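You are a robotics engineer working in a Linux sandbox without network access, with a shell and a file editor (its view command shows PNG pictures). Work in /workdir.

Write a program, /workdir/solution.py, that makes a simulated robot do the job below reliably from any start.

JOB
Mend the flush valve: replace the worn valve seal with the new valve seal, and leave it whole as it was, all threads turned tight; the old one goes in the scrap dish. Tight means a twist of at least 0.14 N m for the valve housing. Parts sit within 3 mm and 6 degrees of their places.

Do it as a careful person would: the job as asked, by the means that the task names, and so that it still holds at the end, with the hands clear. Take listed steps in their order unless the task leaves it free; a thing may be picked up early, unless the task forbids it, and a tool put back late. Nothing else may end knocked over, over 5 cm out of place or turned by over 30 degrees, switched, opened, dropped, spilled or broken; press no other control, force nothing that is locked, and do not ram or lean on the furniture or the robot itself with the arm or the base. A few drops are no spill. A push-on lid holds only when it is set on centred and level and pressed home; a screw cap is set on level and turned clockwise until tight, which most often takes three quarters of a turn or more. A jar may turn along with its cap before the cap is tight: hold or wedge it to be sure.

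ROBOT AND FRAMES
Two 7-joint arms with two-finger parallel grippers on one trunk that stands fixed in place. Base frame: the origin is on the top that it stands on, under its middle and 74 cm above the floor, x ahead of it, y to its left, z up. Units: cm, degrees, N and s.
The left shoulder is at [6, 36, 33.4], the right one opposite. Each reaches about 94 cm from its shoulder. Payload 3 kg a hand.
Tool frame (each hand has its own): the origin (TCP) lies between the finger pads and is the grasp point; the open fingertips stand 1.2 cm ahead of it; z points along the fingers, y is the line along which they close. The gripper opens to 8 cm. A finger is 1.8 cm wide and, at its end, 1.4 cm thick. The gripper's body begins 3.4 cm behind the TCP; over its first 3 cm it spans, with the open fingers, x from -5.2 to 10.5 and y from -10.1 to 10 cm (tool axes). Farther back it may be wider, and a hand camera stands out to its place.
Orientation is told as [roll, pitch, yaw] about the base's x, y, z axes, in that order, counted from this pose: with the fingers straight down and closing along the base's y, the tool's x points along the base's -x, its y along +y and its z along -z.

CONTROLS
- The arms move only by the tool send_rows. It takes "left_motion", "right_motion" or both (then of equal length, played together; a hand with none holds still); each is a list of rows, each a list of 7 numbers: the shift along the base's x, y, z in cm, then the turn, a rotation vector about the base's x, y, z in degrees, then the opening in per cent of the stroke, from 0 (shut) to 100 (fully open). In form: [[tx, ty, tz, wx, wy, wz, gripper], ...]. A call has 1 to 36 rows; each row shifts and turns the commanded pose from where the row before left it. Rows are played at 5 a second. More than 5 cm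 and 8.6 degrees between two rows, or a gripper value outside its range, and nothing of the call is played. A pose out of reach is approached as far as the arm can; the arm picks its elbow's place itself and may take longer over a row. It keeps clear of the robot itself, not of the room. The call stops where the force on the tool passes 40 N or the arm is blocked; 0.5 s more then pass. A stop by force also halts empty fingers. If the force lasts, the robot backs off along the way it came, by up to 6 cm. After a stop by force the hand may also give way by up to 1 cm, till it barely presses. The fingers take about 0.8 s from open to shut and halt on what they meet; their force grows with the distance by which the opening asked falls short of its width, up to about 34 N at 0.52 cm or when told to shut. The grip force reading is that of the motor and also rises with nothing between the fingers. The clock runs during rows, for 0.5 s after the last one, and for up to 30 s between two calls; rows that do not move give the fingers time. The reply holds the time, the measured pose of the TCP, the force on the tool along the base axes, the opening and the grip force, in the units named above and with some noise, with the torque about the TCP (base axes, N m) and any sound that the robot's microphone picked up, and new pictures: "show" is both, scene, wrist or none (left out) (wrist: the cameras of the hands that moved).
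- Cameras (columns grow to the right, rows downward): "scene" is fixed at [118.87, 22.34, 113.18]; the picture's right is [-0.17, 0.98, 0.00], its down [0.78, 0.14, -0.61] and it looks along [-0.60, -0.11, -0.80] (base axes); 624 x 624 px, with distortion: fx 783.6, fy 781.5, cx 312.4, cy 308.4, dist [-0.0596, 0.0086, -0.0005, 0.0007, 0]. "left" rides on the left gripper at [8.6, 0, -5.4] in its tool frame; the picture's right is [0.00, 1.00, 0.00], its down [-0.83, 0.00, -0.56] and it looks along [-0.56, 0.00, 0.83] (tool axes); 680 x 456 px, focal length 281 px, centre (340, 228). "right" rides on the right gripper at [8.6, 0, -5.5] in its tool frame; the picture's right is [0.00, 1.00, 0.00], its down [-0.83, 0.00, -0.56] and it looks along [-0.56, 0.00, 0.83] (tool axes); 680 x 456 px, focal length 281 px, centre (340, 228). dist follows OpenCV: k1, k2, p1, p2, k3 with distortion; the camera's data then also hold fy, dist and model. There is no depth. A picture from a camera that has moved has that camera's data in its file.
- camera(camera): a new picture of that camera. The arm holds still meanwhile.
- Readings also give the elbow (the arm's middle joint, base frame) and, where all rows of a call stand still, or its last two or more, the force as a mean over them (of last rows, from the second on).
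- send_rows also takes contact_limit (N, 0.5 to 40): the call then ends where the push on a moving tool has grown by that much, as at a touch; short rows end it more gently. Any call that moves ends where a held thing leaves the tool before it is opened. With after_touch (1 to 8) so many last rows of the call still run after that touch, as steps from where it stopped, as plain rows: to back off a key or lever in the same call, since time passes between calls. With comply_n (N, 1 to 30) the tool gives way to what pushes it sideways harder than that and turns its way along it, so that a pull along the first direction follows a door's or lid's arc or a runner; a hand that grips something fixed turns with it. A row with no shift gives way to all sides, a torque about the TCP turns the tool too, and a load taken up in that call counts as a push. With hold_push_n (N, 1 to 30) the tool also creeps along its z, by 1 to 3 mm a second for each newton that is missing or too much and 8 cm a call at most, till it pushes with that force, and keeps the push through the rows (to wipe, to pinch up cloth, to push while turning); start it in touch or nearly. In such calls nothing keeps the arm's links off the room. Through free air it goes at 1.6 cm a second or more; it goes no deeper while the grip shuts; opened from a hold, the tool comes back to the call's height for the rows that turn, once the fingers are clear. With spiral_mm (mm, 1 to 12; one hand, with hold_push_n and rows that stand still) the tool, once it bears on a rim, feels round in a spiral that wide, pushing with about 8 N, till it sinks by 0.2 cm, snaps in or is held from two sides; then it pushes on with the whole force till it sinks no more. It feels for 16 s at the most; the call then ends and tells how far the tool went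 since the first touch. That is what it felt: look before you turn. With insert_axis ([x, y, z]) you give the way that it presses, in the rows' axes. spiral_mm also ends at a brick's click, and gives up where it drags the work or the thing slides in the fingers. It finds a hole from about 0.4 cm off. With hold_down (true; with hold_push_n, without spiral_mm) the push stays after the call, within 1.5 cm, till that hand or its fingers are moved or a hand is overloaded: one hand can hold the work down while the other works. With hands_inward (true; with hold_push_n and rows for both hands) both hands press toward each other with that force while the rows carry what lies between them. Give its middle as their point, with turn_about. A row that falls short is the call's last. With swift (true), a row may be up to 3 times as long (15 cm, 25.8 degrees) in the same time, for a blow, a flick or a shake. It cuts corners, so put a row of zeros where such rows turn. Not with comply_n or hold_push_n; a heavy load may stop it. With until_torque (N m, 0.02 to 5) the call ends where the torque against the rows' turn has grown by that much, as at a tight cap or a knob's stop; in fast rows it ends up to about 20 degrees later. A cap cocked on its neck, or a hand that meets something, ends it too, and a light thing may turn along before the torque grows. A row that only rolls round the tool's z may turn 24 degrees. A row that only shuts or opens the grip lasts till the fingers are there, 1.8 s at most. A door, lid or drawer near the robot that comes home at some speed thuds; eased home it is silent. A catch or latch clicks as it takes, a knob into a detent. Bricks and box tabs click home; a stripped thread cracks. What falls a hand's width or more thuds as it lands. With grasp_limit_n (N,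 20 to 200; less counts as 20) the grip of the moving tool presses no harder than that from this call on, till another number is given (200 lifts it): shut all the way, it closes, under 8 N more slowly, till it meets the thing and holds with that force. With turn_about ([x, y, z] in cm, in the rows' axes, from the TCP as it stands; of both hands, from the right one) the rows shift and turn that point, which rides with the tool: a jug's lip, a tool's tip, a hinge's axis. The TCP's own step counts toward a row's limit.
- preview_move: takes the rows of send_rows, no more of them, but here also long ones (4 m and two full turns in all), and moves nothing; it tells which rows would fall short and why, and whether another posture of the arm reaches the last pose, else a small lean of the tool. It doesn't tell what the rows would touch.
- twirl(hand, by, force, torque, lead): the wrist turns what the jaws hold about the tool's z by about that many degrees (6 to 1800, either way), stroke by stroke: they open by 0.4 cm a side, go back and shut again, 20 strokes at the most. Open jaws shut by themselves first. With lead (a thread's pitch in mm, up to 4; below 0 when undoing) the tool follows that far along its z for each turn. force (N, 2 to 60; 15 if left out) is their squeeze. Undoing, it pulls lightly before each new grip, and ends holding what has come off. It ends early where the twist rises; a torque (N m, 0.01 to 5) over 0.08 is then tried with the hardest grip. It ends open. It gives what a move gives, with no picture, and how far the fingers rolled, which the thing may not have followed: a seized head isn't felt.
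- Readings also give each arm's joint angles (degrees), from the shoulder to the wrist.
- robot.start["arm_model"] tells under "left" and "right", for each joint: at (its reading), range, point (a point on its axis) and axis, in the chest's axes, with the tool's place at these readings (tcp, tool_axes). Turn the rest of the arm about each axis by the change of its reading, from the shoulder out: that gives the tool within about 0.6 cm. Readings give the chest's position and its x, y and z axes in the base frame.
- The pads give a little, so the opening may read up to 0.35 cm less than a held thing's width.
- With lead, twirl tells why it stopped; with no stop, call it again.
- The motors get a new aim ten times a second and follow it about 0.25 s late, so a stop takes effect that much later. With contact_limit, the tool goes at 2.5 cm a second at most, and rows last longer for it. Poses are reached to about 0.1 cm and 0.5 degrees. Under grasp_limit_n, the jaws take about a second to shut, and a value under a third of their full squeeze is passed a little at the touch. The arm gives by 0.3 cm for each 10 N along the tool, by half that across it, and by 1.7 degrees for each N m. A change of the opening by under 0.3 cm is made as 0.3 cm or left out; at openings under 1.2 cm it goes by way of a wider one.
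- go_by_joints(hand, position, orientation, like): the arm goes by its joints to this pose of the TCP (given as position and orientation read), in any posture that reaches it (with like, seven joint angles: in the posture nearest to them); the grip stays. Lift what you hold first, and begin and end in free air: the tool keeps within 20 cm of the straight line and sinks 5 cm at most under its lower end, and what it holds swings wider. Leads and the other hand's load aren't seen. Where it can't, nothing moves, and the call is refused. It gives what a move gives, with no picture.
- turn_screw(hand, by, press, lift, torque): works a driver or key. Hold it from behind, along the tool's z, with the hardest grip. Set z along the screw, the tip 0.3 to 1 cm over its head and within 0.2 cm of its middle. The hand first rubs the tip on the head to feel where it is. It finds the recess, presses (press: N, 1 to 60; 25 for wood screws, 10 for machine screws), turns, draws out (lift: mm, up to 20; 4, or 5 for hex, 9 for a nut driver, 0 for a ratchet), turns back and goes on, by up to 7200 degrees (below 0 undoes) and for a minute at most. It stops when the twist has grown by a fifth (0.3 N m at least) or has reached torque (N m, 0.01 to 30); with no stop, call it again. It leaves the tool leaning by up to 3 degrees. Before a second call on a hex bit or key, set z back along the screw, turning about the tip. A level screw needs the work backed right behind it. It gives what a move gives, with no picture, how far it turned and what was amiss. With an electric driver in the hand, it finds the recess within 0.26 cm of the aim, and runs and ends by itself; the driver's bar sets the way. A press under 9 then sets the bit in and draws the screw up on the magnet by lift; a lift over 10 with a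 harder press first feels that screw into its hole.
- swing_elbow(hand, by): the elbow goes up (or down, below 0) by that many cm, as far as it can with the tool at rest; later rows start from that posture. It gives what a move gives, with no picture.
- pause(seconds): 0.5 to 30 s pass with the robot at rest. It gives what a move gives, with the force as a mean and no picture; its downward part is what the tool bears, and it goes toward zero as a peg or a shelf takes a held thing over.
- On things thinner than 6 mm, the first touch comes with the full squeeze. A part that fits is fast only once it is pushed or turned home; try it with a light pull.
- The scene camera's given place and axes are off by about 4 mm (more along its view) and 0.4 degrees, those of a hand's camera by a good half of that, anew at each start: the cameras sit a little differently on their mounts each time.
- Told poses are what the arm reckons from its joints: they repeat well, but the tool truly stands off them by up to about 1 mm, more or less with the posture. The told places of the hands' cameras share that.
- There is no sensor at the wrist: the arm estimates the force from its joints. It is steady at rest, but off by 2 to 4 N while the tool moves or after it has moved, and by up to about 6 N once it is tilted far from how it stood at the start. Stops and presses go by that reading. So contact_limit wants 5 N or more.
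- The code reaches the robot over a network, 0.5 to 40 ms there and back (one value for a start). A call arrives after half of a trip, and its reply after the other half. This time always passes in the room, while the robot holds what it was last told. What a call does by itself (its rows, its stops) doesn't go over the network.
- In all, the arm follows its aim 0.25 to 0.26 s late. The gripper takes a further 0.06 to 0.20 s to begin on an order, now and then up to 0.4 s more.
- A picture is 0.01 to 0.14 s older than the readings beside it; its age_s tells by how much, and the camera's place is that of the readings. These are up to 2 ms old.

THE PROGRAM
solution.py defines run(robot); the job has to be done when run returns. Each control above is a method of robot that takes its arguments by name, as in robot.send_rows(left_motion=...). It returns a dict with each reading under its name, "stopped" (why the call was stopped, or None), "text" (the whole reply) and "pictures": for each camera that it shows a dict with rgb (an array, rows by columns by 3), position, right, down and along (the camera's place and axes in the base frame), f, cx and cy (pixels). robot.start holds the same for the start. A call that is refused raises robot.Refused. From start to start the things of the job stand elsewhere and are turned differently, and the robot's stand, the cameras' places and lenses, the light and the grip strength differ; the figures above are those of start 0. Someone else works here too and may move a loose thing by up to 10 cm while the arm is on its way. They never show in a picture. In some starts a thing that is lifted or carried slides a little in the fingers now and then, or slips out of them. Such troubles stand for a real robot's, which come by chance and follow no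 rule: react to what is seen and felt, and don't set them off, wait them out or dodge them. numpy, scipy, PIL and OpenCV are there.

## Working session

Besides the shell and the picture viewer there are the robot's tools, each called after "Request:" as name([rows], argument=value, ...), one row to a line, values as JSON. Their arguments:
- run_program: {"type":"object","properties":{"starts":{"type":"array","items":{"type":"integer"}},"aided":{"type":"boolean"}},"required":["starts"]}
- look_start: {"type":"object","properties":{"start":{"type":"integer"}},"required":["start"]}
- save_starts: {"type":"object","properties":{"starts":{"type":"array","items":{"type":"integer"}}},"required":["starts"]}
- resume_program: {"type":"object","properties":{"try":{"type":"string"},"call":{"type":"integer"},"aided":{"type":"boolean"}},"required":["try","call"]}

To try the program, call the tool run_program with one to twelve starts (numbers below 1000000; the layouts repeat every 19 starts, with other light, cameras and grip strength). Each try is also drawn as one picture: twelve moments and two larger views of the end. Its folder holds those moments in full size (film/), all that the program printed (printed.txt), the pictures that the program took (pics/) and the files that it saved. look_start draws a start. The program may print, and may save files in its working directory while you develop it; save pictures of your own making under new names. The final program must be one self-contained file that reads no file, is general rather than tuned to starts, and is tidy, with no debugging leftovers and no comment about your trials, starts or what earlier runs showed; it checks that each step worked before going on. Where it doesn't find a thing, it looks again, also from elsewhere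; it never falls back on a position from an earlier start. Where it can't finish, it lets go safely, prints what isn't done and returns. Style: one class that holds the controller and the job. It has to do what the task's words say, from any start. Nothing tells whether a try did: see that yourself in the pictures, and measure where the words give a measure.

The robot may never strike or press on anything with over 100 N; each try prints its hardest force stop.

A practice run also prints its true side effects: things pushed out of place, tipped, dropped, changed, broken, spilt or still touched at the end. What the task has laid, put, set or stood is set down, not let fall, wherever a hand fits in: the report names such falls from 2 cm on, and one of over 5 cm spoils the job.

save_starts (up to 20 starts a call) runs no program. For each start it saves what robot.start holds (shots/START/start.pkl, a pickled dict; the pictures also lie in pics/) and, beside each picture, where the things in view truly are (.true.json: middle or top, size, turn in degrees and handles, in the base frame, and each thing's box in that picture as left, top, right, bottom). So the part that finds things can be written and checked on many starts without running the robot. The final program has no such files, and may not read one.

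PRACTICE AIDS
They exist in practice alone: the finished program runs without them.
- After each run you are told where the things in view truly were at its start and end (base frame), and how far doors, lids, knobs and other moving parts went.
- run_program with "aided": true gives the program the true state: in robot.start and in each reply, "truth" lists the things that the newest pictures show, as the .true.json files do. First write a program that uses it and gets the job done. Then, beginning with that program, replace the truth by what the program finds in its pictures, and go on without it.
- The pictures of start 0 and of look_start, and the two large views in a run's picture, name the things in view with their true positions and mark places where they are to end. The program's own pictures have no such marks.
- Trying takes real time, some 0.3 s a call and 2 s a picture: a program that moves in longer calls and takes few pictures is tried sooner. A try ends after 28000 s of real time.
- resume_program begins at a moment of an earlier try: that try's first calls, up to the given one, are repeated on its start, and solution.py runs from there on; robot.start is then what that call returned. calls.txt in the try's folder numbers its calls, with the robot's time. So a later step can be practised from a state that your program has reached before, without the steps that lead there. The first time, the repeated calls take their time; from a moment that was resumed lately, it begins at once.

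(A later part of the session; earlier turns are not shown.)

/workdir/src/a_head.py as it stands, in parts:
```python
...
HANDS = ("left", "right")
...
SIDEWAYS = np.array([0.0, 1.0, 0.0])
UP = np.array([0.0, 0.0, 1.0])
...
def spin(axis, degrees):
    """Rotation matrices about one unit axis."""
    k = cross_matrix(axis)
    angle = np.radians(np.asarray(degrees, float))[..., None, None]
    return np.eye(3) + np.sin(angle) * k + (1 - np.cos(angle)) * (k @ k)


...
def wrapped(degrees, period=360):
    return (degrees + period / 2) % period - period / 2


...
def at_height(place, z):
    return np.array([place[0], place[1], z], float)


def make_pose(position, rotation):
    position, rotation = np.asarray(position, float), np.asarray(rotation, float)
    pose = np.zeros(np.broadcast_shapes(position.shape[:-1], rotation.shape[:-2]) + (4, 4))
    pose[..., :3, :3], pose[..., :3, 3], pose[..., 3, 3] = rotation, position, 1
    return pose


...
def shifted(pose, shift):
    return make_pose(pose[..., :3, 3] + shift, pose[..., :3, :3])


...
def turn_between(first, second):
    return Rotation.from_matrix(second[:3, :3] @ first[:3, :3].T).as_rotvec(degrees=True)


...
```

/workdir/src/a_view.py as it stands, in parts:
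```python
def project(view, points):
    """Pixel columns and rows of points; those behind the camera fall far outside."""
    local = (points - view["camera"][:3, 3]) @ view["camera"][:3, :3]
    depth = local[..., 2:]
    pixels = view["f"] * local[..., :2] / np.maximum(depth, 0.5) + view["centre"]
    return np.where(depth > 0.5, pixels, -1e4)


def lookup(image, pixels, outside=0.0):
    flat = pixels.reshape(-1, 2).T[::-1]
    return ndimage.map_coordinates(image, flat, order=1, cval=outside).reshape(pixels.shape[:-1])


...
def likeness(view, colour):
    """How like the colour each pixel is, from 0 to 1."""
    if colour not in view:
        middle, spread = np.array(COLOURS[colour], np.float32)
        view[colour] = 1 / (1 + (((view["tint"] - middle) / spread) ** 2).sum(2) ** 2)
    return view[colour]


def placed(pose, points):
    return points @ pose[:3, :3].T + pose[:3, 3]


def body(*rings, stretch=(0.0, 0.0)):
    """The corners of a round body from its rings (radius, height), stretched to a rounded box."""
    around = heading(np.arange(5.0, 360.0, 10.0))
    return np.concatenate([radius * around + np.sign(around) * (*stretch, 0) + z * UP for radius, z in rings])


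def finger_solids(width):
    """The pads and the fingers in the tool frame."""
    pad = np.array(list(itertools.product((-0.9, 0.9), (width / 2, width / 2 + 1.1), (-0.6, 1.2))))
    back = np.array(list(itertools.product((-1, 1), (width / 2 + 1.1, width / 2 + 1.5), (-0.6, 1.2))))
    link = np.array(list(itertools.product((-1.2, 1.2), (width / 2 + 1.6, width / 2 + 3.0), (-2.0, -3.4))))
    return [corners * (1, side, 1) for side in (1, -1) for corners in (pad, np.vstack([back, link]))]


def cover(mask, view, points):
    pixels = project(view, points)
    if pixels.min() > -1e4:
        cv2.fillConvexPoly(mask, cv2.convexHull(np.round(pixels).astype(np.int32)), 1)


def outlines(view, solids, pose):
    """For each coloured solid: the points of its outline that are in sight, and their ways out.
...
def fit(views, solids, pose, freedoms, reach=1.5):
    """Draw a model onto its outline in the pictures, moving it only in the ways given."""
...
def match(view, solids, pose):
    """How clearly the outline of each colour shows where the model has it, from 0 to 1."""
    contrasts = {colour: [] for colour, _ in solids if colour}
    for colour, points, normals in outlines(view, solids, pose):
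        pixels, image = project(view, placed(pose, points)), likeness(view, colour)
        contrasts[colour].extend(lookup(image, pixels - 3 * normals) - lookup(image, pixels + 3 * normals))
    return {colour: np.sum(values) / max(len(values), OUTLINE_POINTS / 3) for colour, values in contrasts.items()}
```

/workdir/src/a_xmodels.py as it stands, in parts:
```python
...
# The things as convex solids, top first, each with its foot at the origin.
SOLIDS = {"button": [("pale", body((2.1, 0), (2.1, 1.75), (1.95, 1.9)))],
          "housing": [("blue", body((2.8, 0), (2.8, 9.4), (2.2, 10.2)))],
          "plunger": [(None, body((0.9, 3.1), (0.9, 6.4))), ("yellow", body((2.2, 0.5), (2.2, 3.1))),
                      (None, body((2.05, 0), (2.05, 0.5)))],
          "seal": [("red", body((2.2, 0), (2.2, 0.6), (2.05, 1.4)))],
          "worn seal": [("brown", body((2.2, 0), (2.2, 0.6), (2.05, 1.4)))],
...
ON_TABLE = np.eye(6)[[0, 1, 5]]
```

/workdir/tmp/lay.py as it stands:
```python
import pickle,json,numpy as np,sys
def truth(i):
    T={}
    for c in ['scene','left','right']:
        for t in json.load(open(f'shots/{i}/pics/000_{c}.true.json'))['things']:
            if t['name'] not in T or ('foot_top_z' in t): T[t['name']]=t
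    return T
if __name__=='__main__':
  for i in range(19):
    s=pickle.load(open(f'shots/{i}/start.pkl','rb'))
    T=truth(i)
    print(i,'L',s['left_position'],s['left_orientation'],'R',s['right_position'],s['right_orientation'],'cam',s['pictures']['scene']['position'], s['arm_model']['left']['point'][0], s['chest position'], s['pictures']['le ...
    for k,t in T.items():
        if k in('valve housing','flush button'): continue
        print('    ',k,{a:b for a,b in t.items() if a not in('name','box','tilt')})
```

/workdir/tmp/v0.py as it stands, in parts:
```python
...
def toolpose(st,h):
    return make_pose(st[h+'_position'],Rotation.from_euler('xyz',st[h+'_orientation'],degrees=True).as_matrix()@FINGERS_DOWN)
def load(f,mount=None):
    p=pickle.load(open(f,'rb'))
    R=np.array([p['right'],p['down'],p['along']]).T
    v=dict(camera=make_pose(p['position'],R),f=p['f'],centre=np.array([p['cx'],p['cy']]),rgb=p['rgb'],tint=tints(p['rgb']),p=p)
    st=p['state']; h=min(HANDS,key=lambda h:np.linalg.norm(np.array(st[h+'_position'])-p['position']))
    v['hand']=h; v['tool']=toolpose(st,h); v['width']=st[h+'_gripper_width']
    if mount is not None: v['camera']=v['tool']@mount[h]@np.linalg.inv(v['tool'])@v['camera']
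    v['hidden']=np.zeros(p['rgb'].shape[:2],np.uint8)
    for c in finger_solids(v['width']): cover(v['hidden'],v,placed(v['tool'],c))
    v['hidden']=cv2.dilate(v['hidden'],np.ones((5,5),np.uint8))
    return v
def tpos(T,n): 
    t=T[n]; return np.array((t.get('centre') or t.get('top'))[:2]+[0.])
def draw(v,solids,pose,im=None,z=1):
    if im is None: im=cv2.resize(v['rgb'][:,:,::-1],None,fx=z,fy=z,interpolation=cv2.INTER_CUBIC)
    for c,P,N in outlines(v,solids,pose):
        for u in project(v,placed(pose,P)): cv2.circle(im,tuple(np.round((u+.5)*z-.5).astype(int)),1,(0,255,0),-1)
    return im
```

View /workdir/tmp/m.png

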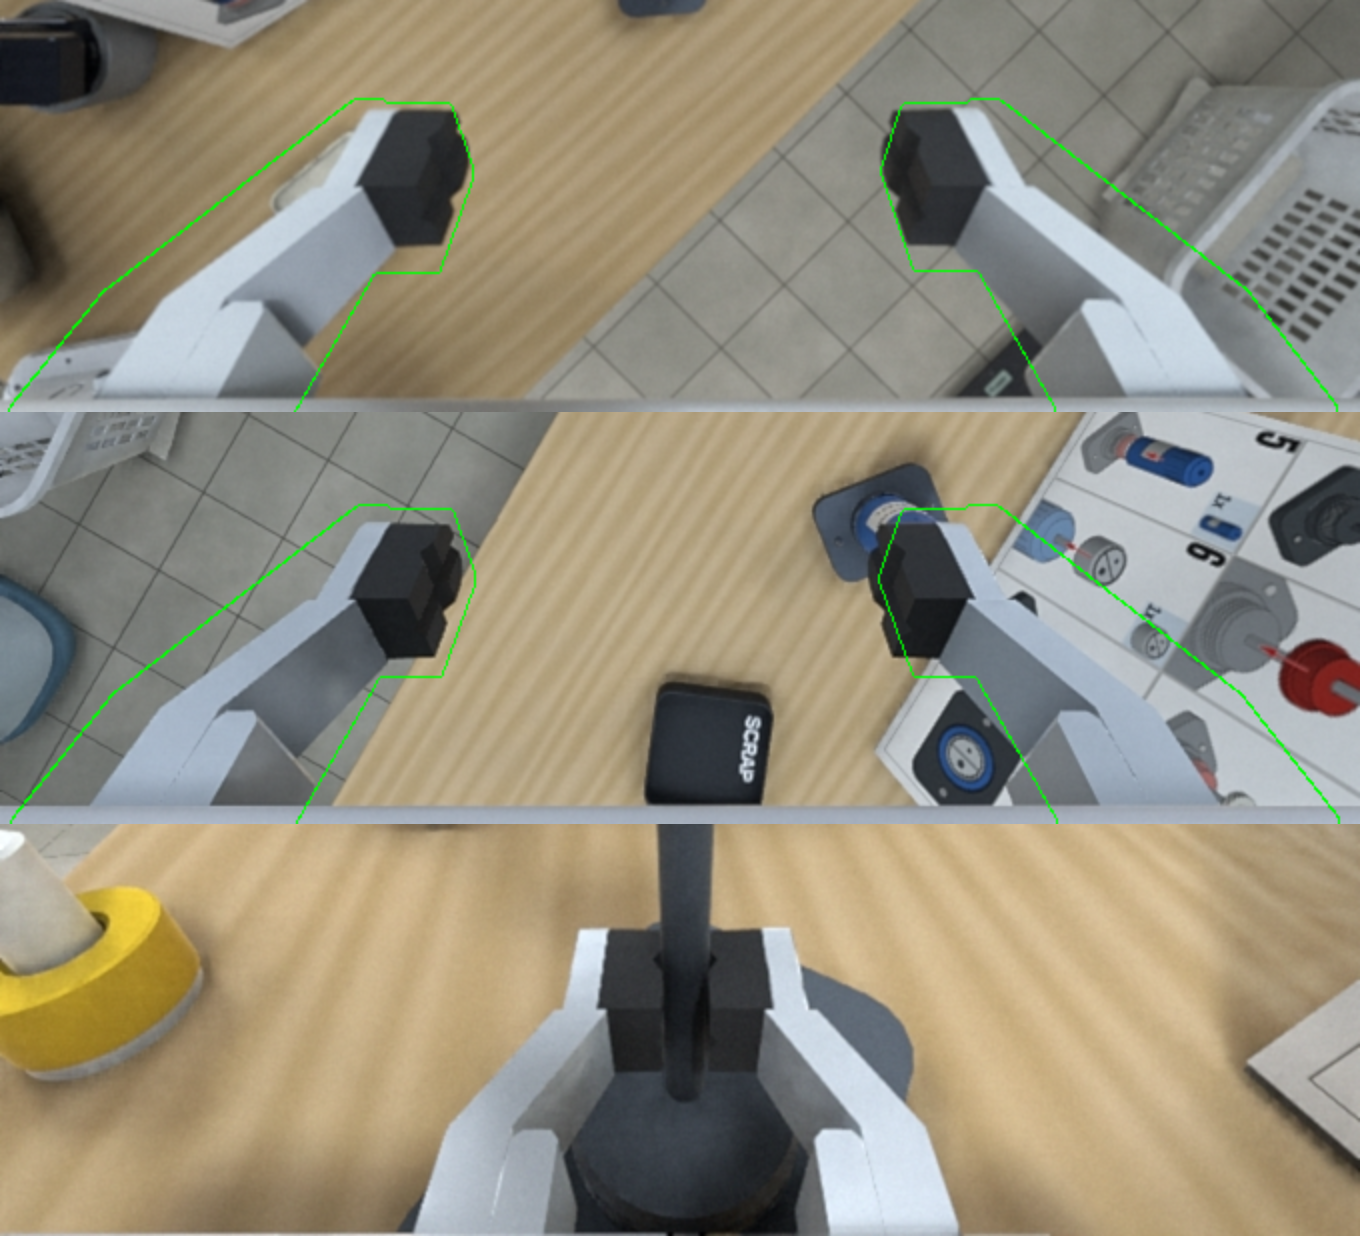

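```bash
cd /workdir; cat > tmp/pad3.py <<'E'
exec(open('tmp/v0.py').read())
from scipy.optimize import least_squares
def padview(i,h):
    vs=[load(f'surv/{i}/{h}{k}.pkl') for k in range(3)]
    v=dict(vs[0]); v['camera']=np.linalg.inv(v['tool'])@v['camera']; v['hidden']=v['hidden']*0
    g=np.max([x['rgb'].mean(2) for x in vs],0).astype(np.float32)
    v['grey']=g
    return v
def pads(q,w):
    hx,zt,zb,yi,yo,yo2,yt=q
    P=np.array([(hx,yo,zt),(hx,yt,zt),(hx,yo,zb),(-hx,yo2,zb),(-hx,yi,zb),(-hx,yi,zt-.3)])+[0,w/2,0]
    return [('pad',P),('pad',P*(1,-1,1))]
if __name__=='__main__':
  V=[padview(i,h) for i in range(19) for h in HANDS]
  for v in V:
    lo=np.median(v['grey'][325:360,190:215]); v['pad']=np.clip((lo+70-v['grey'])/50,0,1)
  pickle.dump([{k:v[k] for k in('camera','f','centre','hidden','pad','grey','width')} for v in V],open('tmp/pads.pkl','wb'))
  q=np.array([.8,1.2,-.35,0,1.1,1.0,.05])
  C=[]
  for v in V:
    p=fit([v],pads(q,v['width']),np.eye(4),np.vstack([np.eye(6)[:3],np.r_[0,0,0,v['camera'][:3,2]]]),.4)
    C.append(p); print(p[:3,3],Rotation.from_matrix(p[:3,:3]).as_rotvec(degrees=True),match(v,pads(q,v['width']),p))
  print(np.mean([p[:3,3] for p in C],0),np.std([p[:3,3] for p in C],0))
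  ims=[]
  for k in(0,5,16,25):
    v=V[k]; v['rgb']=np.dstack([(255*(v['grey']/255)**.6).astype(np.uint8)]*3); im=draw(v,pads(q,v['width']),C[k],z=5)
    ims.append(np.hstack([im[1475:2025,700:1250],im[1475:2025,2150:2700]]))
  cv2.imwrite('tmp/m.png',np.vstack([np.hstack(ims[:2]),np.hstack(ims[2:])]))
E
python tmp/pad3.py
```

```text
[ 0.03  0.07 -0.01] [-0.06 -0.    0.08] {'pad': np.float32(0.81460005)}
[-0.51  0.05  0.15] [ 0.16  0.   -0.23] {'pad': np.float32(0.876311)}
[-0.55  0.11 -0.14] [-0.22 -0.    0.32] {'pad': np.float32(0.7997208)}
[-0.46  0.01 -0.05] [-0.09  0.    0.14] {'pad': np.float32(0.8060719)}
[-0.3  -0.06  0.17] [ 0.01 -0.   -0.02] {'pad': np.float32(0.7974618)}
[-0.23  0.14  0.36] [ 0.16  0.   -0.24] {'pad': np.float32(0.7244823)}
[-0.13 -0.09 -0.36] [ 0.14 -0.   -0.21] {'pad': np.float32(0.7925546)}
[-0.42  0.06  0.46] [-0.13 -0.    0.19] {'pad': np.float32(0.89381987)}
[-0.12  0.13 -0.2 ] [-0.27  0.    0.39] {'pad': np.float32(0.8043088)}
[-0.2   0.04  0.03] [-0.07  0.    0.1 ] {'pad': np.float32(0.88661295)}
[-0.12  0.05 -0.13] [ 0.08  0.   -0.12] {'pad': np.float32(0.8385861)}
[-0.12 -0.18  0.24] [ 0.1  -0.   -0.15] {'pad': np.float32(0.82499135)}
[-0.21 -0.03  0.49] [ 0.22  0.   -0.32] {'pad': np.float32(0.8817542)}
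[ 0.03 -0.14  0.18] [ 0.01  0.   -0.02] {'pad': np.float32(0.80875957)}
[-0.13  0.09 -0.07] [-0.11 -0.    0.16] {'pad': np.float32(0.8209976)}
[-0.18 -0.19  0.05] [-0.01  0.    0.01] {'pad': np.float32(0.8294859)}
[-0.41 -0.03  0.41] [-0.03 -0.    0.05] {'pad': np.float32(0.85894215)}
[-0.13 -0.   -0.01] [ 0.13  0.   -0.19] {'pad': np.float32(0.8689395)}
[-0.15  0.19 -0.25] [-0.13  0.    0.19] {'pad': np.float32(0.8700068)}
[-0.32 -0.04  0.09] [-0.09  0.    0.13] {'pad': np.float32(0.87835187)}
[ 0.04 -0.14  0.01] [-0.01  0.    0.01] {'pad': np.float32(0.82079095)}
[-0.36  0.09  0.36] [-0.04  0.    0.06] {'pad': np.float32(0.8922643)}
[-0.26 -0.18 -0.01] [-0.01  0.    0.02] {'pad': np.float32(0.836908)}
[ 0.01  0.14 -0.29] [-0.02  0.    0.03] {'pad': np.float32(0.7857283)}
[-0.52  0.06  0.73] [-0.02  0.    0.03] {'pad': np.float32(0.8548333)}
[-0.49 -0.26  0.37] [-0.06  0.    0.09] {'pad': np.float32(0.87863755)}
[-0.2  -0.13  0.44] [-0.03  0.    0.04] {'pad': np.float32(0.818483)}
[-0.27 -0.03 -0.3 ] [ 0.05 -0.   -0.07] {'pad': np.float32(0.7984346)}
[-0.28  0.14  0.  ] [ 0.  0. -0.] {'pad': np.float32(0.83627504)}
[-0.33 -0.1   0.06] [ 0.01  0.   -0.02] {'pad': np.float32(0.7673075)}
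[ 0.02  0.1  -0.16] [-0.02 -0.    0.03] {'pad': np.float32(0.808709)}
[-0.62 -0.23 -0.13] [ 0.09  0.   -0.13] {'pad': np.float32(0.80827516)}
[-0.01  0.07  0.1 ] [ 0. -0. -0.] {'pad': np.float32(0.8451052)}
[-0.28  0.32 -0.18] [ 0.04 -0.   -0.06] {'pad': np.float32(0.8148595)}
[-0.22  0.32  0.26] [-0.09 -0.    0.14] {'pad': np.float32(0.8253035)}
[-0.6   0.04  0.42] [ 0.18  0.   -0.26] {'pad': np.float32(0.83691424)}
[-0.06 -0.18 -0.37] [-0.11  0.    0.17] {'pad': np.float32(0.79100764)}
[ 0.12  0.42 -0.07] [-0.09 -0.    0.13] {'pad': np.float32(0.8191119)}
[-0.24  0.02  0.07] [0.19 0.15 0.26]
```

View /workdir/tmp/m.png

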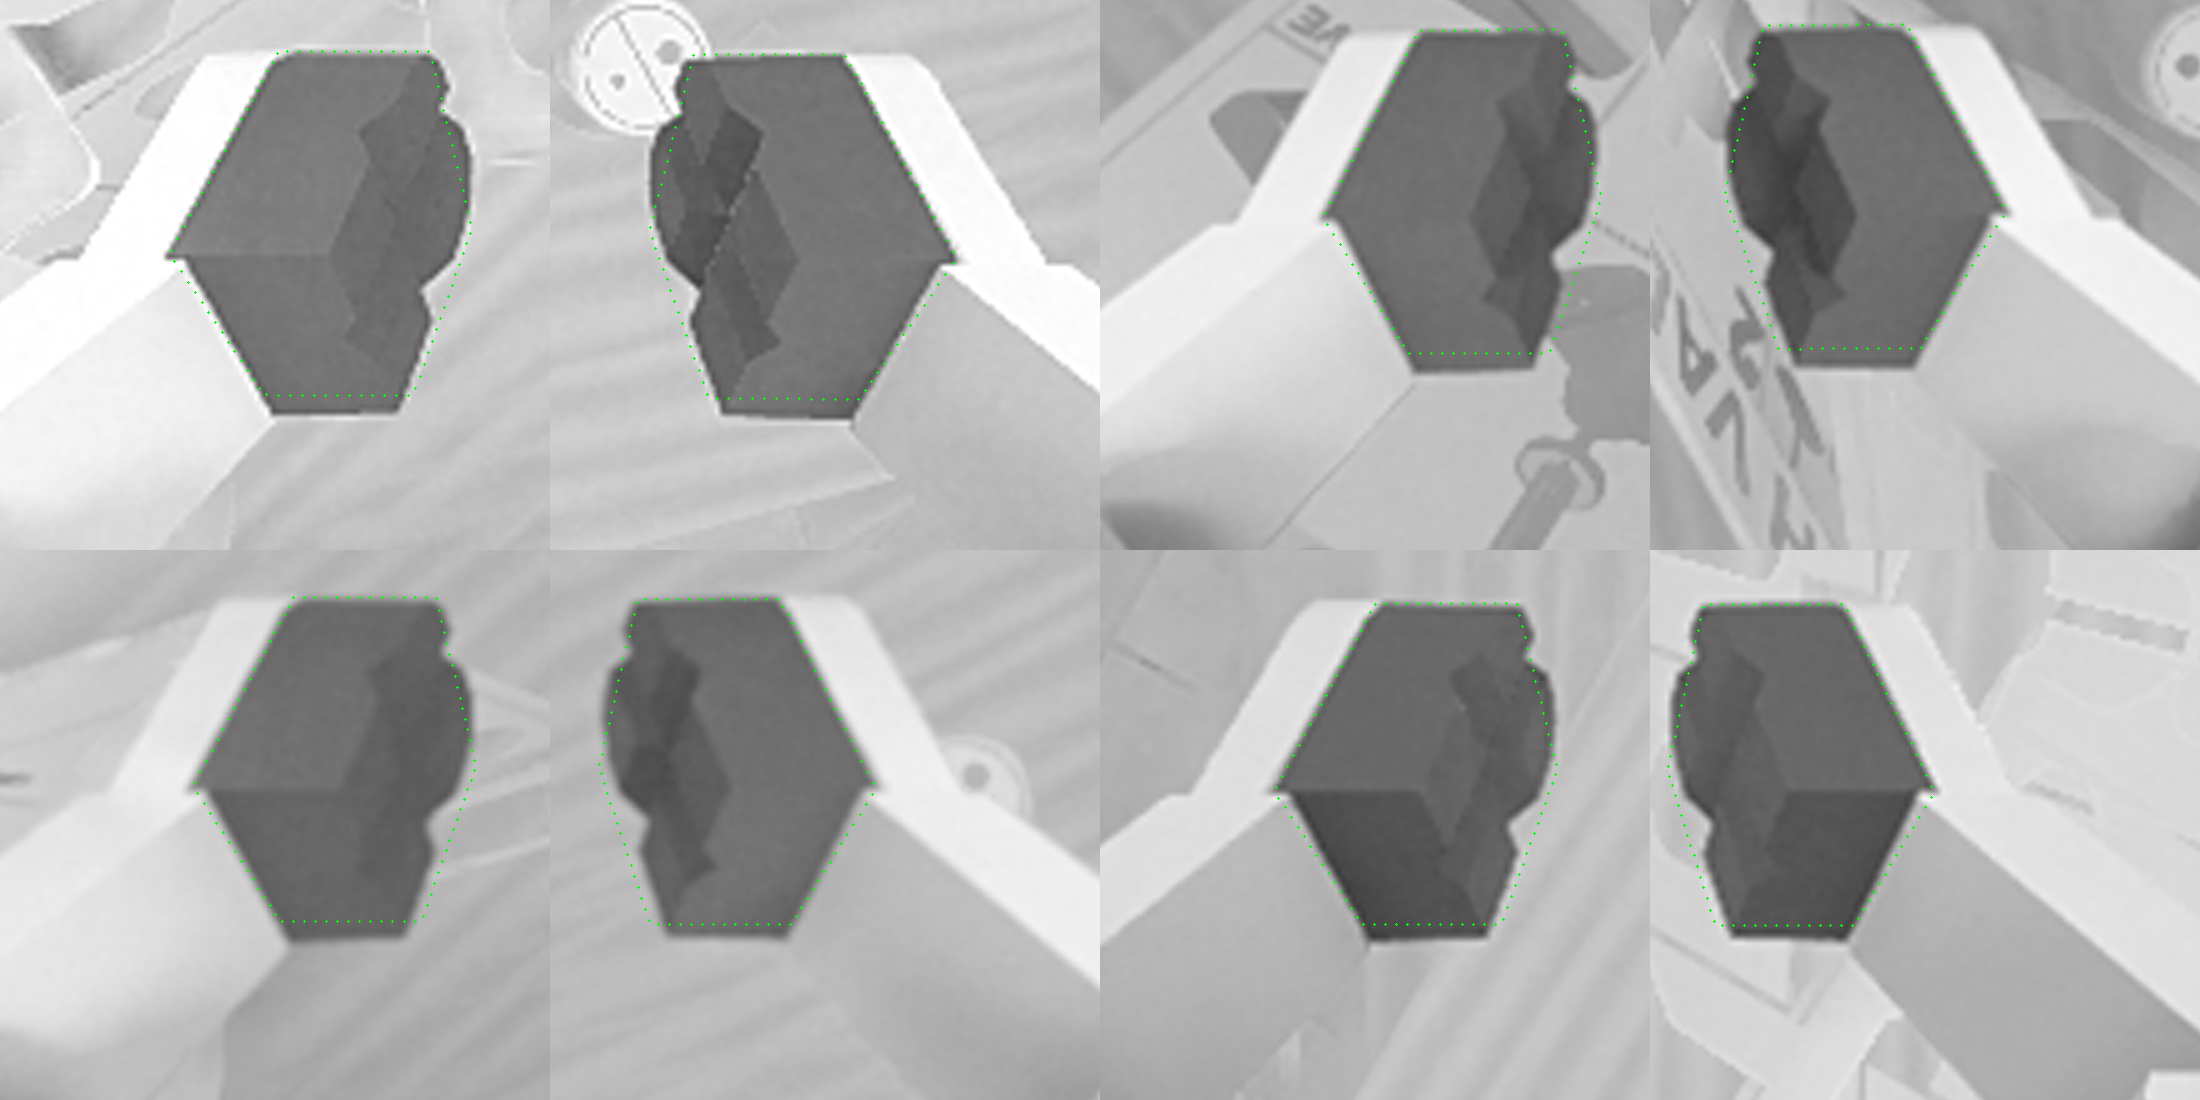

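```bash
cd /workdir; cat > tmp/pad4.py <<'E'
exec(open('tmp/v0.py').read())
from scipy.optimize import least_squares
V=pickle.load(open('tmp/pads.pkl','rb'))
def pads(q,w):
    hx,zt,zb,yo,yo2,yt=q
    P=np.array([(hx,yt,zt),(hx,0,zt),(hx,yo,zb),(-hx,yo2,zb),(-hx,0,zb)])+[0,w/2,0]
    gap=np.array(list(itertools.product((-1,1),(-w/2-.2,w/2+.2),(-.6,1.3))))
    return [(None,gap),('pad',P),('pad',P*(1,-1,1))]
q=np.array([.9,1.2,-.4,1.1,1.0,1.1])
fr=lambda v:np.vstack([np.eye(6)[:3],np.r_[0,0,0,v['camera'][:3,2]]])
for it in range(4):
    C=[fit([v],pads(q,v['width']),np.eye(4),fr(v),.4) for v in V]
    m=np.mean([p[:3,3] for p in C],0); print('q',np.round(q,3).tolist(),'mean',np.round(m,3).tolist(),'sd',np.std([p[:3,3] for p in C],0))
    # edge points
    E=[]
    for v,p in zip(V,C):
        for c,P,N in outlines(v,pads(q,v['width']),p):
            px=project(v,placed(p,P)); st=np.linspace(-3,3,31)
            d=np.maximum(-np.diff(lookup(v['pad'],px[:,None]+st[:,None]*N[:,None])),0); w=d.sum(1); off=d@((st[1:]+st[:-1])/2)/(w+1e-6)
            ok=w>.7; E.append((v,shifted(p,-m*[1,0,1]),(px+off[:,None]*N)[ok],int(P[0,1]<0)+1))
    def res(q):
        r=[]
        for v,p,e,k in E:
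            H=project(v,placed(p,pads(q,v['width'])[k][1])); 
            ds=[]
            for a,b in[(0,1),(0,2),(2,3),(3,4)]:
                t=(H[b]-H[a])/np.linalg.norm(H[b]-H[a]); ds.append((e-H[a])@[t[1],-t[0]])
            ds=np.array(ds); r.append(ds[np.abs(ds).argmin(0),np.arange(len(e))])
        return np.concatenate(r)
    s=least_squares(res,q,loss='soft_l1',f_scale=.5); q=s.x; print('rms',np.sqrt((s.fun**2).mean()))
print(np.round(q,3))
E
python tmp/pad4.py
```

```text
q [0.9, 1.2, -0.4, 1.1, 1.0, 1.1] mean [-0.357, 0.016, 0.123] sd [0.19 0.15 0.27]
rms 0.3973775478200448
q [0.942, 0.95, -0.445, 0.867, 0.866, 0.858] mean [0.001, 0.016, -0.002] sd [0.18 0.15 0.26]
rms 0.2800575997589461
q [0.947, 0.948, -0.446, 0.864, 0.865, 0.855] mean [0.001, 0.016, -0.002] sd [0.18 0.15 0.26]
rms 0.2810852063400936
q [0.947, 0.948, -0.446, 0.864, 0.865, 0.855] mean [0.001, 0.016, -0.002] sd [0.18 0.15 0.26]
rms 0.28109467978266695
[ 0.95  0.95 -0.45  0.86  0.86  0.85]
```

```bash
cd /workdir; python - <<'E'
s=open('src/a_view.py').read()
a=s.index('def finger_solids'); b=s.index('def cover(')
s=s[:a]+'''def box(xs, ys, zs):
    return np.array(list(itertools.product(xs, ys, zs)))


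def finger_solids(width):
    """The pads and the fingers behind them, in the tool frame."""
    pad = box((-0.95, 0.95), (0, 0.86), (-0.45, 0.95))
    link = np.vstack([box((-0.95, 0.95), (0.86, 1.3), (-0.45, 0.95)), box((-1.1, 1.1), (1.5, 2.5), (-3.4, -2))])
    return [(corners + SIDEWAYS * width / 2) * (1, side, 1) for corners in (pad, link) for side in (1, -1)]


'''+s[b:]
open('src/a_view.py','w').write(s)
s=open('tmp/v0.py').read()
s=s.replace("h=min(HANDS,key=lambda h:np.linalg.norm(np.array(st[h+'_position'])-p['position']))","h=min(HANDS,key=lambda h:np.linalg.norm(placed(toolpose(st,h),np.array([8.6,0,-5.4]))-p['position']))")
s+='''
def calib(i,h):
    vs=[load(f'surv/{i}/{h}{k}.pkl') for k in range(3)]
    v=dict(vs[0]); v['camera']=np.linalg.inv(v['tool'])@v['camera']; v['hidden']=v['hidden']*0
    g=np.max([x['rgb'].mean(2) for x in vs],0).astype(np.float32)
    w=v['width']; pads=finger_solids(w)[:2]
    lo=np.median(lookup(g,project(v,np.array([p.mean(0) for p in pads])))); v['pad']=np.clip((lo+70-g)/50,0,1)
    gap=box((-1,1),(-w/2-.2,w/2+.2),(-.6,1.3))
    p=fit([v],[(None,gap)]+[('pad',c) for c in pads],np.eye(4),np.vstack([np.eye(6)[:3],np.r_[0,0,0,v['camera'][:3,2]]]),.4)
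    return np.linalg.inv(p)
def stack(names):
    return [(c,P+UP*SEATS[n]) for n in names for c,P in SOLIDS[n]]
'''
open('tmp/v0.py','w').write(s)
E
cat > tmp/v1.py <<'E'
exec(open('tmp/v0.py').read())
M={i:{h:calib(i,h) for h in HANDS} for i in (0,16)}
print(M[16]['left'],M[16]['right'])
N={'flush button':'button','valve housing':'housing','valve plunger':'plunger','new valve seal':'seal','worn valve seal':'worn seal','valve base':'base','scrap dish':'dish'}
D=[]
for f in sorted(glob.glob('runs/0[01]*/*.pkl')):
    p=pickle.load(open(f,'rb'))
    if 'dist' in p or not p.get('truth'): continue
    v=load(f,M[int(f.split('/')[1].split('start')[1])])
    T={N[t['name']]:t for t in p['truth'] if t['name'] in N and 'foot_top_z' in t}
    poses={n:make_pose(at_height(t['centre'],t['foot_top_z'][0]),spin(UP,t['yaw'])) for n,t in T.items()}
    for n,t in T.items():
        if t['tilt']>1 or np.linalg.norm(poses[n][:3,3]-v['camera'][:3,3])>36: continue
        inv=np.linalg.inv(poses[n])
        dist=lambda m:np.linalg.norm(poses[m][:2,3]-poses[n][:2,3])
        occ=[(None,placed(inv@poses[m],P)) for m in T if m!=n and dist(m)<1 and poses[m][2,3]+SOLIDS[m][0][1][:,2].max()>poses[n][2,3]+SOLIDS[n][0][1][:,2].max() for c,P in SOLIDS[m]]
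        D.append((f,n,{k:v[k] for k in v if k!='p'},poses[n],occ))
pickle.dump(D,open('tmp/D.pkl','wb')); print(len(D))
E
python tmp/v1.py
cat > tmp/v2.py <<'E'
exec(open('tmp/v0.py').read())
D=pickle.load(open('tmp/D.pkl','rb'))
for name in SOLIDS:
    E=[];print(name)
    for f,n,v,pose,occ in D:
        if n!=name: continue
        S=occ+SOLIDS[n]; p=fit([v],S,pose,ON_TABLE,.6); m=list(match(v,S,p).values())[0]
        vis=sum(len(x[1]) for x in outlines(v,S,p))
        if vis<35: continue
        c=pose[:3,3]-v['camera'][:3,3]; r=c[:2]/np.linalg.norm(c[:2]); e=(p-pose)[:2,3]
        E.append((e@r,e@[-r[1],r[0]],wrapped(turn_between(pose,p)[2]),m,np.degrees(np.arctan2(np.linalg.norm(c[:2]),-c[2])),np.linalg.norm(c),vis))
        if name in sys.argv[1:]: print('  ',f[5:8],f[-9:],np.array(E[-1]))
    E=np.array(E); print(len(E)); print(np.percentile(E,[10,50,90],axis=0))
E
python tmp/v2.py
```

```text
[[ 1.   -0.    0.   -0.21]
 [ 0.    1.    0.   -0.07]
 [-0.   -0.    1.   -0.03]
 [ 0.    0.    0.    1.  ]] [[ 1.   -0.    0.    0.05]
 [ 0.    1.    0.   -0.31]
 [-0.   -0.    1.    0.24]
 [ 0.    0.    0.    1.  ]]
617
button
88
[[-0.13 -0.08 -4.81 -0.   38.59 10.98 49.4 ]
 [-0.06 -0.04  0.02  0.67 52.05 29.2  90.  ]
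 [ 0.11  0.01  5.76  0.77 59.65 34.6  90.  ]]
housing
99
[[ -0.22  -0.15 -18.7    0.44  23.67  16.46  58.  ]
 [ -0.13  -0.04   0.63   0.54  33.49  22.69  72.  ]
 [ -0.01   0.07  23.23   0.71  51.49  33.38  90.  ]]
plunger
54
[[ -0.04  -0.14 -10.6    0.49  26.56  14.23  45.  ]
 [  0.04  -0.06   0.65   0.78  39.77  24.86  68.  ]
 [  0.27   0.04   6.45   0.87  54.05  33.22  77.  ]]
seal
42
[[-0.23 -0.26 -4.67  0.03 28.36 10.54 53.1 ]
 [-0.17 -0.   -0.82  0.74 51.35 15.39 65.  ]
 [ 0.    0.02  5.73  0.92 59.81 32.94 90.  ]]
worn seal
24
[[-0.18 -0.12 -3.23  0.22  8.28 11.36 45.6 ]
 [ 0.01  0.02  0.66  0.56 24.38 16.89 68.  ]
 [ 0.2   0.09  9.6   0.74 51.73 22.97 90.  ]]
base
117
[[-0.04 -0.1  -0.43  0.63 17.38 18.42 65.  ]
 [ 0.03 -0.04  0.07  0.83 23.58 23.37 69.  ]
 [ 0.48  0.05  0.71  0.9  45.09 27.89 90.  ]]
dish
8
[[ -1.02  -0.09 -12.35   0.14   3.72  24.35  36.7 ]
 [ -0.05   0.03   0.48   0.45  49.7   32.95  55.  ]
 [  1.02   0.29   3.49   0.7   59.85  34.67  90.  ]]
```

```bash
cd /workdir; cat > tmp/v3.py <<'E'
exec(open('tmp/v0.py').read())
D=pickle.load(open('tmp/D.pkl','rb'))
SH={'button':(lambda q:[("pale", body((q[0], 0), (q[0], q[1]), (q[2], 1.9)))],[2.1,1.75,1.95]),
 'housing':(lambda q:[("blue", body((q[0], q[4]), (q[1], q[2]), (q[3], 10.2)))],[2.8,2.8,9.4,2.2,0]),
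 'plunger':(lambda q:[(None, body((0.9, 3.1), (0.9, 6.4))), ("yellow", body((q[0], q[1]), (q[0], q[2])))],[2.2,.5,3.1]),
 'seal':(lambda q:[("red", body((q[0], 0), (q[0], q[1]), (q[2], 1.4)))],[2.2,.6,2.05]),
 'worn seal':(lambda q:[("brown", body((q[0], 0), (q[0], q[1]), (q[2], 1.4)))],[2.2,.6,2.05]),
 'base':(lambda q:[(None, body((3.1, 1.2), (3.1, 2.2), (2.5, 3.4))),("slate", body((q[0], q[4]), (q[0], q[1]), stretch=(q[2]-q[0], q[3]-q[0])))],[1.8,1.2,5.8,4.2,0])}
def hull(v,S,p):
    P=[c for k,c in S if k][0]; return cv2.convexHull(project(v,placed(p,P)).astype(np.float32))
def dist(H,e): return np.array([cv2.pointPolygonTest(H,(float(a),float(b)),True) for a,b in e])
for name,(mk,q0) in SH.items():
    q=np.array(q0,float)
    for it in range(3):
        A=np.eye(len(q))/.2**2; b=(np.array(q0)-q)/.2**2; R=[]; off=[]
        for f,n,v,pose,occ in D:
            if n!=name: continue
            S=occ+mk(q); p=fit([v],S,pose,ON_TABLE[:3 if n=='base' else 2],.5); m=list(match(v,S,p).values())[0]
            if m<.55 or np.linalg.norm((p-pose)[:3,3])>.4: continue
            for c,P,N in outlines(v,S,p):
                px=project(v,placed(p,P)); st=np.linspace(-4,4,41)
                d=np.maximum(-np.diff(lookup(likeness(v,c),px[:,None]+st[:,None]*N[:,None])),0); w=d.sum(1); o=d@((st[1:]+st[:-1])/2)/(w+1e-6)
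                e=(px+o[:,None]*N)[w>.6]
            if len(e)<30: continue
            r=dist(hull(v,S,p),e); R.append(r)
            Jq=np.array([(dist(hull(v,mk(q+.02*u),p),e)-r)/.02 for u in np.eye(len(q))]).T
            Jp=np.array([(dist(hull(v,S,shifted(p,.02*u)),e)-r)/.02 for u in np.eye(3)[:2]]).T
            W=1/(1+(r/.8)**2)/2.5**2
            d0=(p-pose)[:2,3]; off.append(d0)
            Hpp=(Jp.T*W)@Jp+np.eye(2)/.07**2; Hqp=(Jq.T*W)@Jp; gp=-(Jp.T*W)@r-d0/.07**2
            A+=(Jq.T*W)@Jq-Hqp@np.linalg.solve(Hpp,Hqp.T); b+=-(Jq.T*W)@r-Hqp@np.linalg.solve(Hpp,gp)
        print(name,np.round(q,2),len(R),'rms px',np.sqrt((np.concatenate(R)**2).mean()).round(2),'off rms',np.sqrt((np.array(off)**2).mean()).round(3))
        q=q+np.linalg.solve(A,b)
    print('  ->',np.round(q,2))
E
python tmp/v3.py
```

```text
button [2.1  1.75 1.95] 51 rms px 0.65 off rms 0.077
button [2.08 1.72 1.91] 51 rms px 0.56 off rms 0.066
button [2.08 1.71 1.89] 51 rms px 0.55 off rms 0.064
  -> [2.07 1.71 1.88]
housing [2.8 2.8 9.4 2.2 0. ] 44 rms px 1.06 off rms 0.107
housing [ 2.82  2.8   9.49  2.15 -0.14] 49 rms px 0.93 off rms 0.089
housing [ 2.82  2.79  9.52  2.1  -0.18] 53 rms px 0.89 off rms 0.092
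  -> [ 2.82  2.79  9.53  2.08 -0.2 ]
plunger [2.2 0.5 3.1] 48 rms px 1.05 off rms 0.129
plunger [2.17 0.57 2.99] 48 rms px 0.49 off rms 0.109
plunger [2.16 0.56 2.95] 48 rms px 0.41 off rms 0.109
  -> [2.16 0.56 2.94]
seal [2.2  0.6  2.05] 28 rms px 1.3 off rms 0.138
seal [2.26 0.43 1.88] 31 rms px 0.8 off rms 0.106
seal [2.28 0.25 1.81] 33 rms px 0.61 off rms 0.114
  -> [2.28 0.22 1.79]
worn seal [2.2  0.6  2.05] 15 rms px 0.89 off rms 0.113
worn seal [2.19 0.59 1.99] 18 rms px 0.69 off rms 0.112
worn seal [2.2  0.53 1.94] 18 rms px 0.58 off rms 0.106
  -> [2.2  0.49 1.92]
base [1.8 1.2 5.8 4.2 0. ] 89 rms px 1.22 off rms 0.097
base [1.69 1.07 5.78 4.15 0.16] 111 rms px 0.51 off rms 0.105
base [1.66 1.07 5.76 4.13 0.28] 110 rms px 0.42 off rms 0.097
  -> [1.66 1.04 5.76 4.15 0.54]
```

```bash
cd /workdir; python - <<'E'
s=open('src/a_xmodels.py').read()
a=s.index('SOLIDS = '); b=s.index('SEATS = ')
s=s[:a]+'''SOLIDS = {"button": [("pale", body((2.08, 0), (2.08, 1.7), (1.9, 1.9)))],
          "housing": [("blue", body((2.8, -0.1), (2.8, 9.5), (2.1, 10.2)))],
          "plunger": [(None, body((0.9, 3), (0.9, 6.4))), ("yellow", body((2.17, 0.55), (2.17, 2.95))),
                      (None, body((2.05, 0), (2.05, 0.5)))],
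          "seal": [("red", body((2.22, 0), (2.22, 0.45), (1.92, 1.4)))],
          "worn seal": [("brown", body((2.22, 0), (2.22, 0.45), (1.92, 1.4)))],
          "base": [(None, body((3.1, 1.1), (3.1, 2.2), (2.5, 3.4))),
                   ("slate", body((1.66, 0.3), (1.66, 1.05), stretch=(4.1, 2.5)))],
          "dish": [("black", body((1.5, 0), (1.5, 2.2), stretch=(4.0, 4.0)))]}
'''+s[b:]
open('src/a_xmodels.py','w').write(s)
E
cat >> src/a_view.py <<'E'


def search(views, solids, around, radius, height=0.0):
    """The pose in which an upright model best shows within a radius of a place, and how well."""
    offsets = np.arange(-radius, radius + 0.1, 0.8)
    grid = at_height(around, height) + box(offsets, offsets, (0,))
    shares = np.zeros((len(views), len(grid)))
    coloured = [(colour, corners) for colour, corners in solids if colour]
    for (share, view), (colour, corners) in itertools.product(zip(shares, views), coloured):
        inner = corners.mean(0) + (corners[::7] - corners.mean(0)) * (0.5, 0.5, 0.7)
        image = likeness(view, colour) * (view["hidden"] == 0)
        share += lookup(image, project(view, grid[:, None] + inner)).mean(1) / len(coloured)
    scores = ndimage.gaussian_filter(np.sort(shares, 0)[-2:].mean(0).reshape(len(offsets), -1), 1.2)
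    peaks = np.flatnonzero((scores == ndimage.maximum_filter(scores, 5)) & (scores > 0.5 * scores.max()))
    angular = any(np.ptp(np.hypot(*corners[:36, :2].T)) > 0.1 for _, corners in solids)
    found = [(0.0, make_pose(at_height(around, height), np.eye(3)))]
    for peak in peaks[np.argsort(-scores.ravel()[peaks])][:5]:
        best = [views[i] for i in np.argsort(-shares[:, peak])[:2]]
        for yaw in (0, 45, 90, 135) if angular else (0,):
            pose = fit(best, solids, make_pose(grid[peak], spin(UP, yaw)), ON_TABLE[:2 + angular])
            found.append((np.mean([list(match(view, solids, pose).values()) for view in best]), pose))
    score, pose = max(found, key=lambda item: item[0])
    return pose, score
E
cat > tmp/v4.py <<'E'
exec(open('tmp/v0.py').read())
for i in range(19):
    T=truth(i); M={h:calib(i,h) for h in HANDS}
    V=[load(f'surv/{i}/{h}{k}.pkl',M) for h in HANDS for k in range(3)]
    t=time.time(); o=f'{i:2d}'
    for n,S,z in [('valve base',stack(['button','housing','base']),0),('new valve seal',SOLIDS['seal'],.4),('scrap dish',SOLIDS['dish'],0)]:
        p,s=search(V,S,(35,0),55,z); e=p[:3,3]-tpos(T,n); y=wrapped(np.degrees(np.arctan2(p[1,0],p[0,0]))-T[n]['yaw'],180 if n=='valve base' else 90)
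        o+=f' | {n[-5:]} {e[0]:5.2f} {e[1]:5.2f} yaw {y:5.1f} s {s:.2f}'
    print(o,'t',round(time.time()-t,1))
E
python tmp/v4.py
```

```text
 0 |  base  0.09  0.03 yaw  -1.4 s 0.86 |  seal  0.02  0.04 yaw -34.0 s 0.94 |  dish  0.60  0.51 yaw  -0.5 s 0.33 t 1.4
 1 |  base -0.07  0.02 yaw   0.1 s 0.84 |  seal -0.01  0.10 yaw -16.0 s 0.94 |  dish  0.03  0.16 yaw   9.6 s 0.48 t 1.3
 2 |  base -0.16  0.24 yaw   0.2 s 0.84 |  seal -0.02  0.20 yaw -12.0 s 0.95 |  dish -0.12 -0.02 yaw -10.3 s 0.45 t 1.4
 3 |  base -0.04 -0.09 yaw   0.4 s 0.85 |  seal -0.09 -0.16 yaw -45.0 s 0.95 |  dish  0.42  0.11 yaw  -0.9 s 0.45 t 1.4
 4 |  base  0.00  0.01 yaw   1.5 s 0.87 |  seal -0.03  0.12 yaw -43.0 s 0.94 |  dish -0.00  0.30 yaw   8.9 s 0.50 t 1.4
 5 |  base -0.18  0.20 yaw   4.1 s 0.74 |  seal -0.29  0.08 yaw -13.0 s 0.93 |  dish -0.63 -0.12 yaw   0.5 s 0.42 t 1.4
 6 |  base -0.23 -0.13 yaw   0.1 s 0.82 |  seal -0.04 -0.20 yaw -31.0 s 0.90 |  dish -0.03  0.28 yaw   0.5 s 0.53 t 1.4
 7 |  base -0.11 -0.33 yaw  -1.3 s 0.80 |  seal  0.29 -0.27 yaw -15.0 s 0.91 |  dish  0.21  0.43 yaw  -0.0 s 0.55 t 1.3
 8 |  base  0.01 -0.00 yaw  -0.4 s 0.85 |  seal -0.08 -0.01 yaw -40.0 s 0.94 |  dish -0.03  0.11 yaw  12.5 s 0.41 t 1.3
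 9 |  base -0.15 -0.16 yaw  -0.3 s 0.85 |  seal -0.07  0.23 yaw  -8.0 s 0.94 |  dish -0.10 -0.78 yaw  -0.3 s 0.45 t 1.4
10 |  base  0.02 -0.05 yaw  -0.8 s 0.80 |  seal -0.06 -0.04 yaw  -8.0 s 0.95 |  dish  0.39  0.30 yaw   1.5 s 0.63 t 1.4
11 |  base  0.03 -0.19 yaw  -1.0 s 0.85 |  seal  0.12 -0.04 yaw  -9.0 s 0.94 |  dish  0.14  0.05 yaw  -8.8 s 0.47 t 1.4
12 |  base -0.15  0.18 yaw   0.1 s 0.73 |  seal  0.08 -0.03 yaw  19.0 s 0.95 |  dish -21.73 -14.39 yaw  38.7 s 0.46 t 1.3
13 |  base -0.23 -0.38 yaw   0.1 s 0.83 |  seal  0.27 -0.30 yaw -13.0 s 0.94 |  dish  0.01 -0.58 yaw   6.6 s 0.58 t 1.4
14 |  base -0.12 -0.12 yaw  -0.4 s 0.81 |  seal  0.30 -0.16 yaw -29.0 s 0.94 |  dish  0.24  0.14 yaw   0.2 s 0.54 t 1.3
15 |  base  0.04  0.05 yaw  -0.4 s 0.86 |  seal -0.10 -0.02 yaw  33.0 s 0.94 |  dish -0.59 -0.11 yaw   3.9 s 0.44 t 1.3
16 |  base -0.01 -0.02 yaw   0.6 s 0.87 |  seal -0.02 -0.12 yaw  28.0 s 0.94 |  dish  0.08  0.04 yaw   8.8 s 0.54 t 1.3
17 |  base  0.25  0.10 yaw  -0.5 s 0.83 |  seal  0.20  0.15 yaw -33.0 s 0.95 |  dish  0.08 -0.05 yaw  -8.6 s 0.46 t 1.1
18 |  base -0.05 -0.17 yaw  -0.6 s 0.81 |  seal -0.06 -0.18 yaw  38.0 s 0.93 |  dish  0.01 -0.18 yaw  11.4 s 0.40 t 1.3
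```

```bash
cd /workdir; cat > tmp/v5.py <<'E'
exec(open('tmp/v0.py').read())
ims=[]
for i,n in [(0,'left2'),(12,'left2'),(8,'left1'),(15,'right0')]:
    T=truth(i); M={h:calib(i,h) for h in HANDS}; v=load(f'surv/{i}/{n}.pkl',M)
    P=make_pose(tpos(T,'scrap dish'),spin(UP,T['scrap dish']['yaw'])); u,w=project(v,P[:3,3]).astype(int)
    w=max(w,55); im=draw(v,SOLIDS['dish'],P,z=5)[5*w-275:5*w+275,5*u-275:5*u+275]
    L=cv2.resize((likeness(v,'black')*255).astype(np.uint8),None,fx=5,fy=5)[5*w-275:5*w+275,5*u-275:5*u+275]
    ims.append(np.vstack([cv2.resize(im,(500,500)),cv2.resize(np.dstack([L]*3),(500,500))]))
    print(v['tint'][w,u-45:u:3].T)
cv2.imwrite('tmp/m.png',np.hstack(ims))
E
python tmp/v5.py
```

```text
[[ 0.03  0.03  0.03  0.03  0.02 -0.04 -0.11 -0.15 -0.15 -0.15 -0.19 -0.18 -0.16 -0.18 -0.18]
 [ 0.01  0.03  0.03  0.01 -0.   -0.11 -0.27 -0.29 -0.29 -0.29 -0.3  -0.31 -0.33 -0.32 -0.35]
 [-0.37 -0.42 -0.44 -0.46 -0.51 -0.9  -1.92 -0.49 -0.49 -0.17 -1.38 -1.31 -1.34 -1.27 -1.29]]
[[ 0.02  0.01  0.01 -0.01 -0.12 -0.18 -0.16 -0.15 -0.16 -0.17 -0.19 -0.19 -0.2  -0.19 -0.19]
 [ 0.02  0.01  0.01 -0.05 -0.21 -0.29 -0.29 -0.27 -0.28 -0.33 -0.31 -0.31 -0.31 -0.32 -0.33]
 [-0.27 -0.28 -0.36 -0.59 -1.38 -1.58 -0.38 -0.27 -0.55 -1.26 -1.21 -1.19 -1.17 -1.14 -1.12]]
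[[ 0.01  0.   -0.   -0.01 -0.17 -0.17 -0.15 -0.15 -0.15 -0.18 -0.19 -0.21 -0.2  -0.2  -0.19]
 [ 0.04  0.04  0.01 -0.07 -0.33 -0.34 -0.28 -0.28 -0.28 -0.35 -0.33 -0.33 -0.32 -0.33 -0.35]
 [-0.09 -0.1  -0.11 -0.56 -1.69 -1.25 -0.1   0.01 -0.26 -1.21 -1.14 -1.15 -1.12 -1.11 -1.09]]
[[ 0.   -0.   -0.02 -0.04 -0.19 -0.2  -0.19 -0.19 -0.2  -0.19 -0.19 -0.19 -0.19 -0.19 -0.19]
 [ 0.02  0.01 -0.04 -0.12 -0.34 -0.32 -0.32 -0.33 -0.31 -0.32 -0.34 -0.33 -0.33 -0.33 -0.33]
 [-0.06 -0.06 -0.12 -1.32 -1.58 -1.35 -1.24 -1.17 -1.12 -1.1  -1.09 -1.07 -1.07 -1.05 -1.06]]
```

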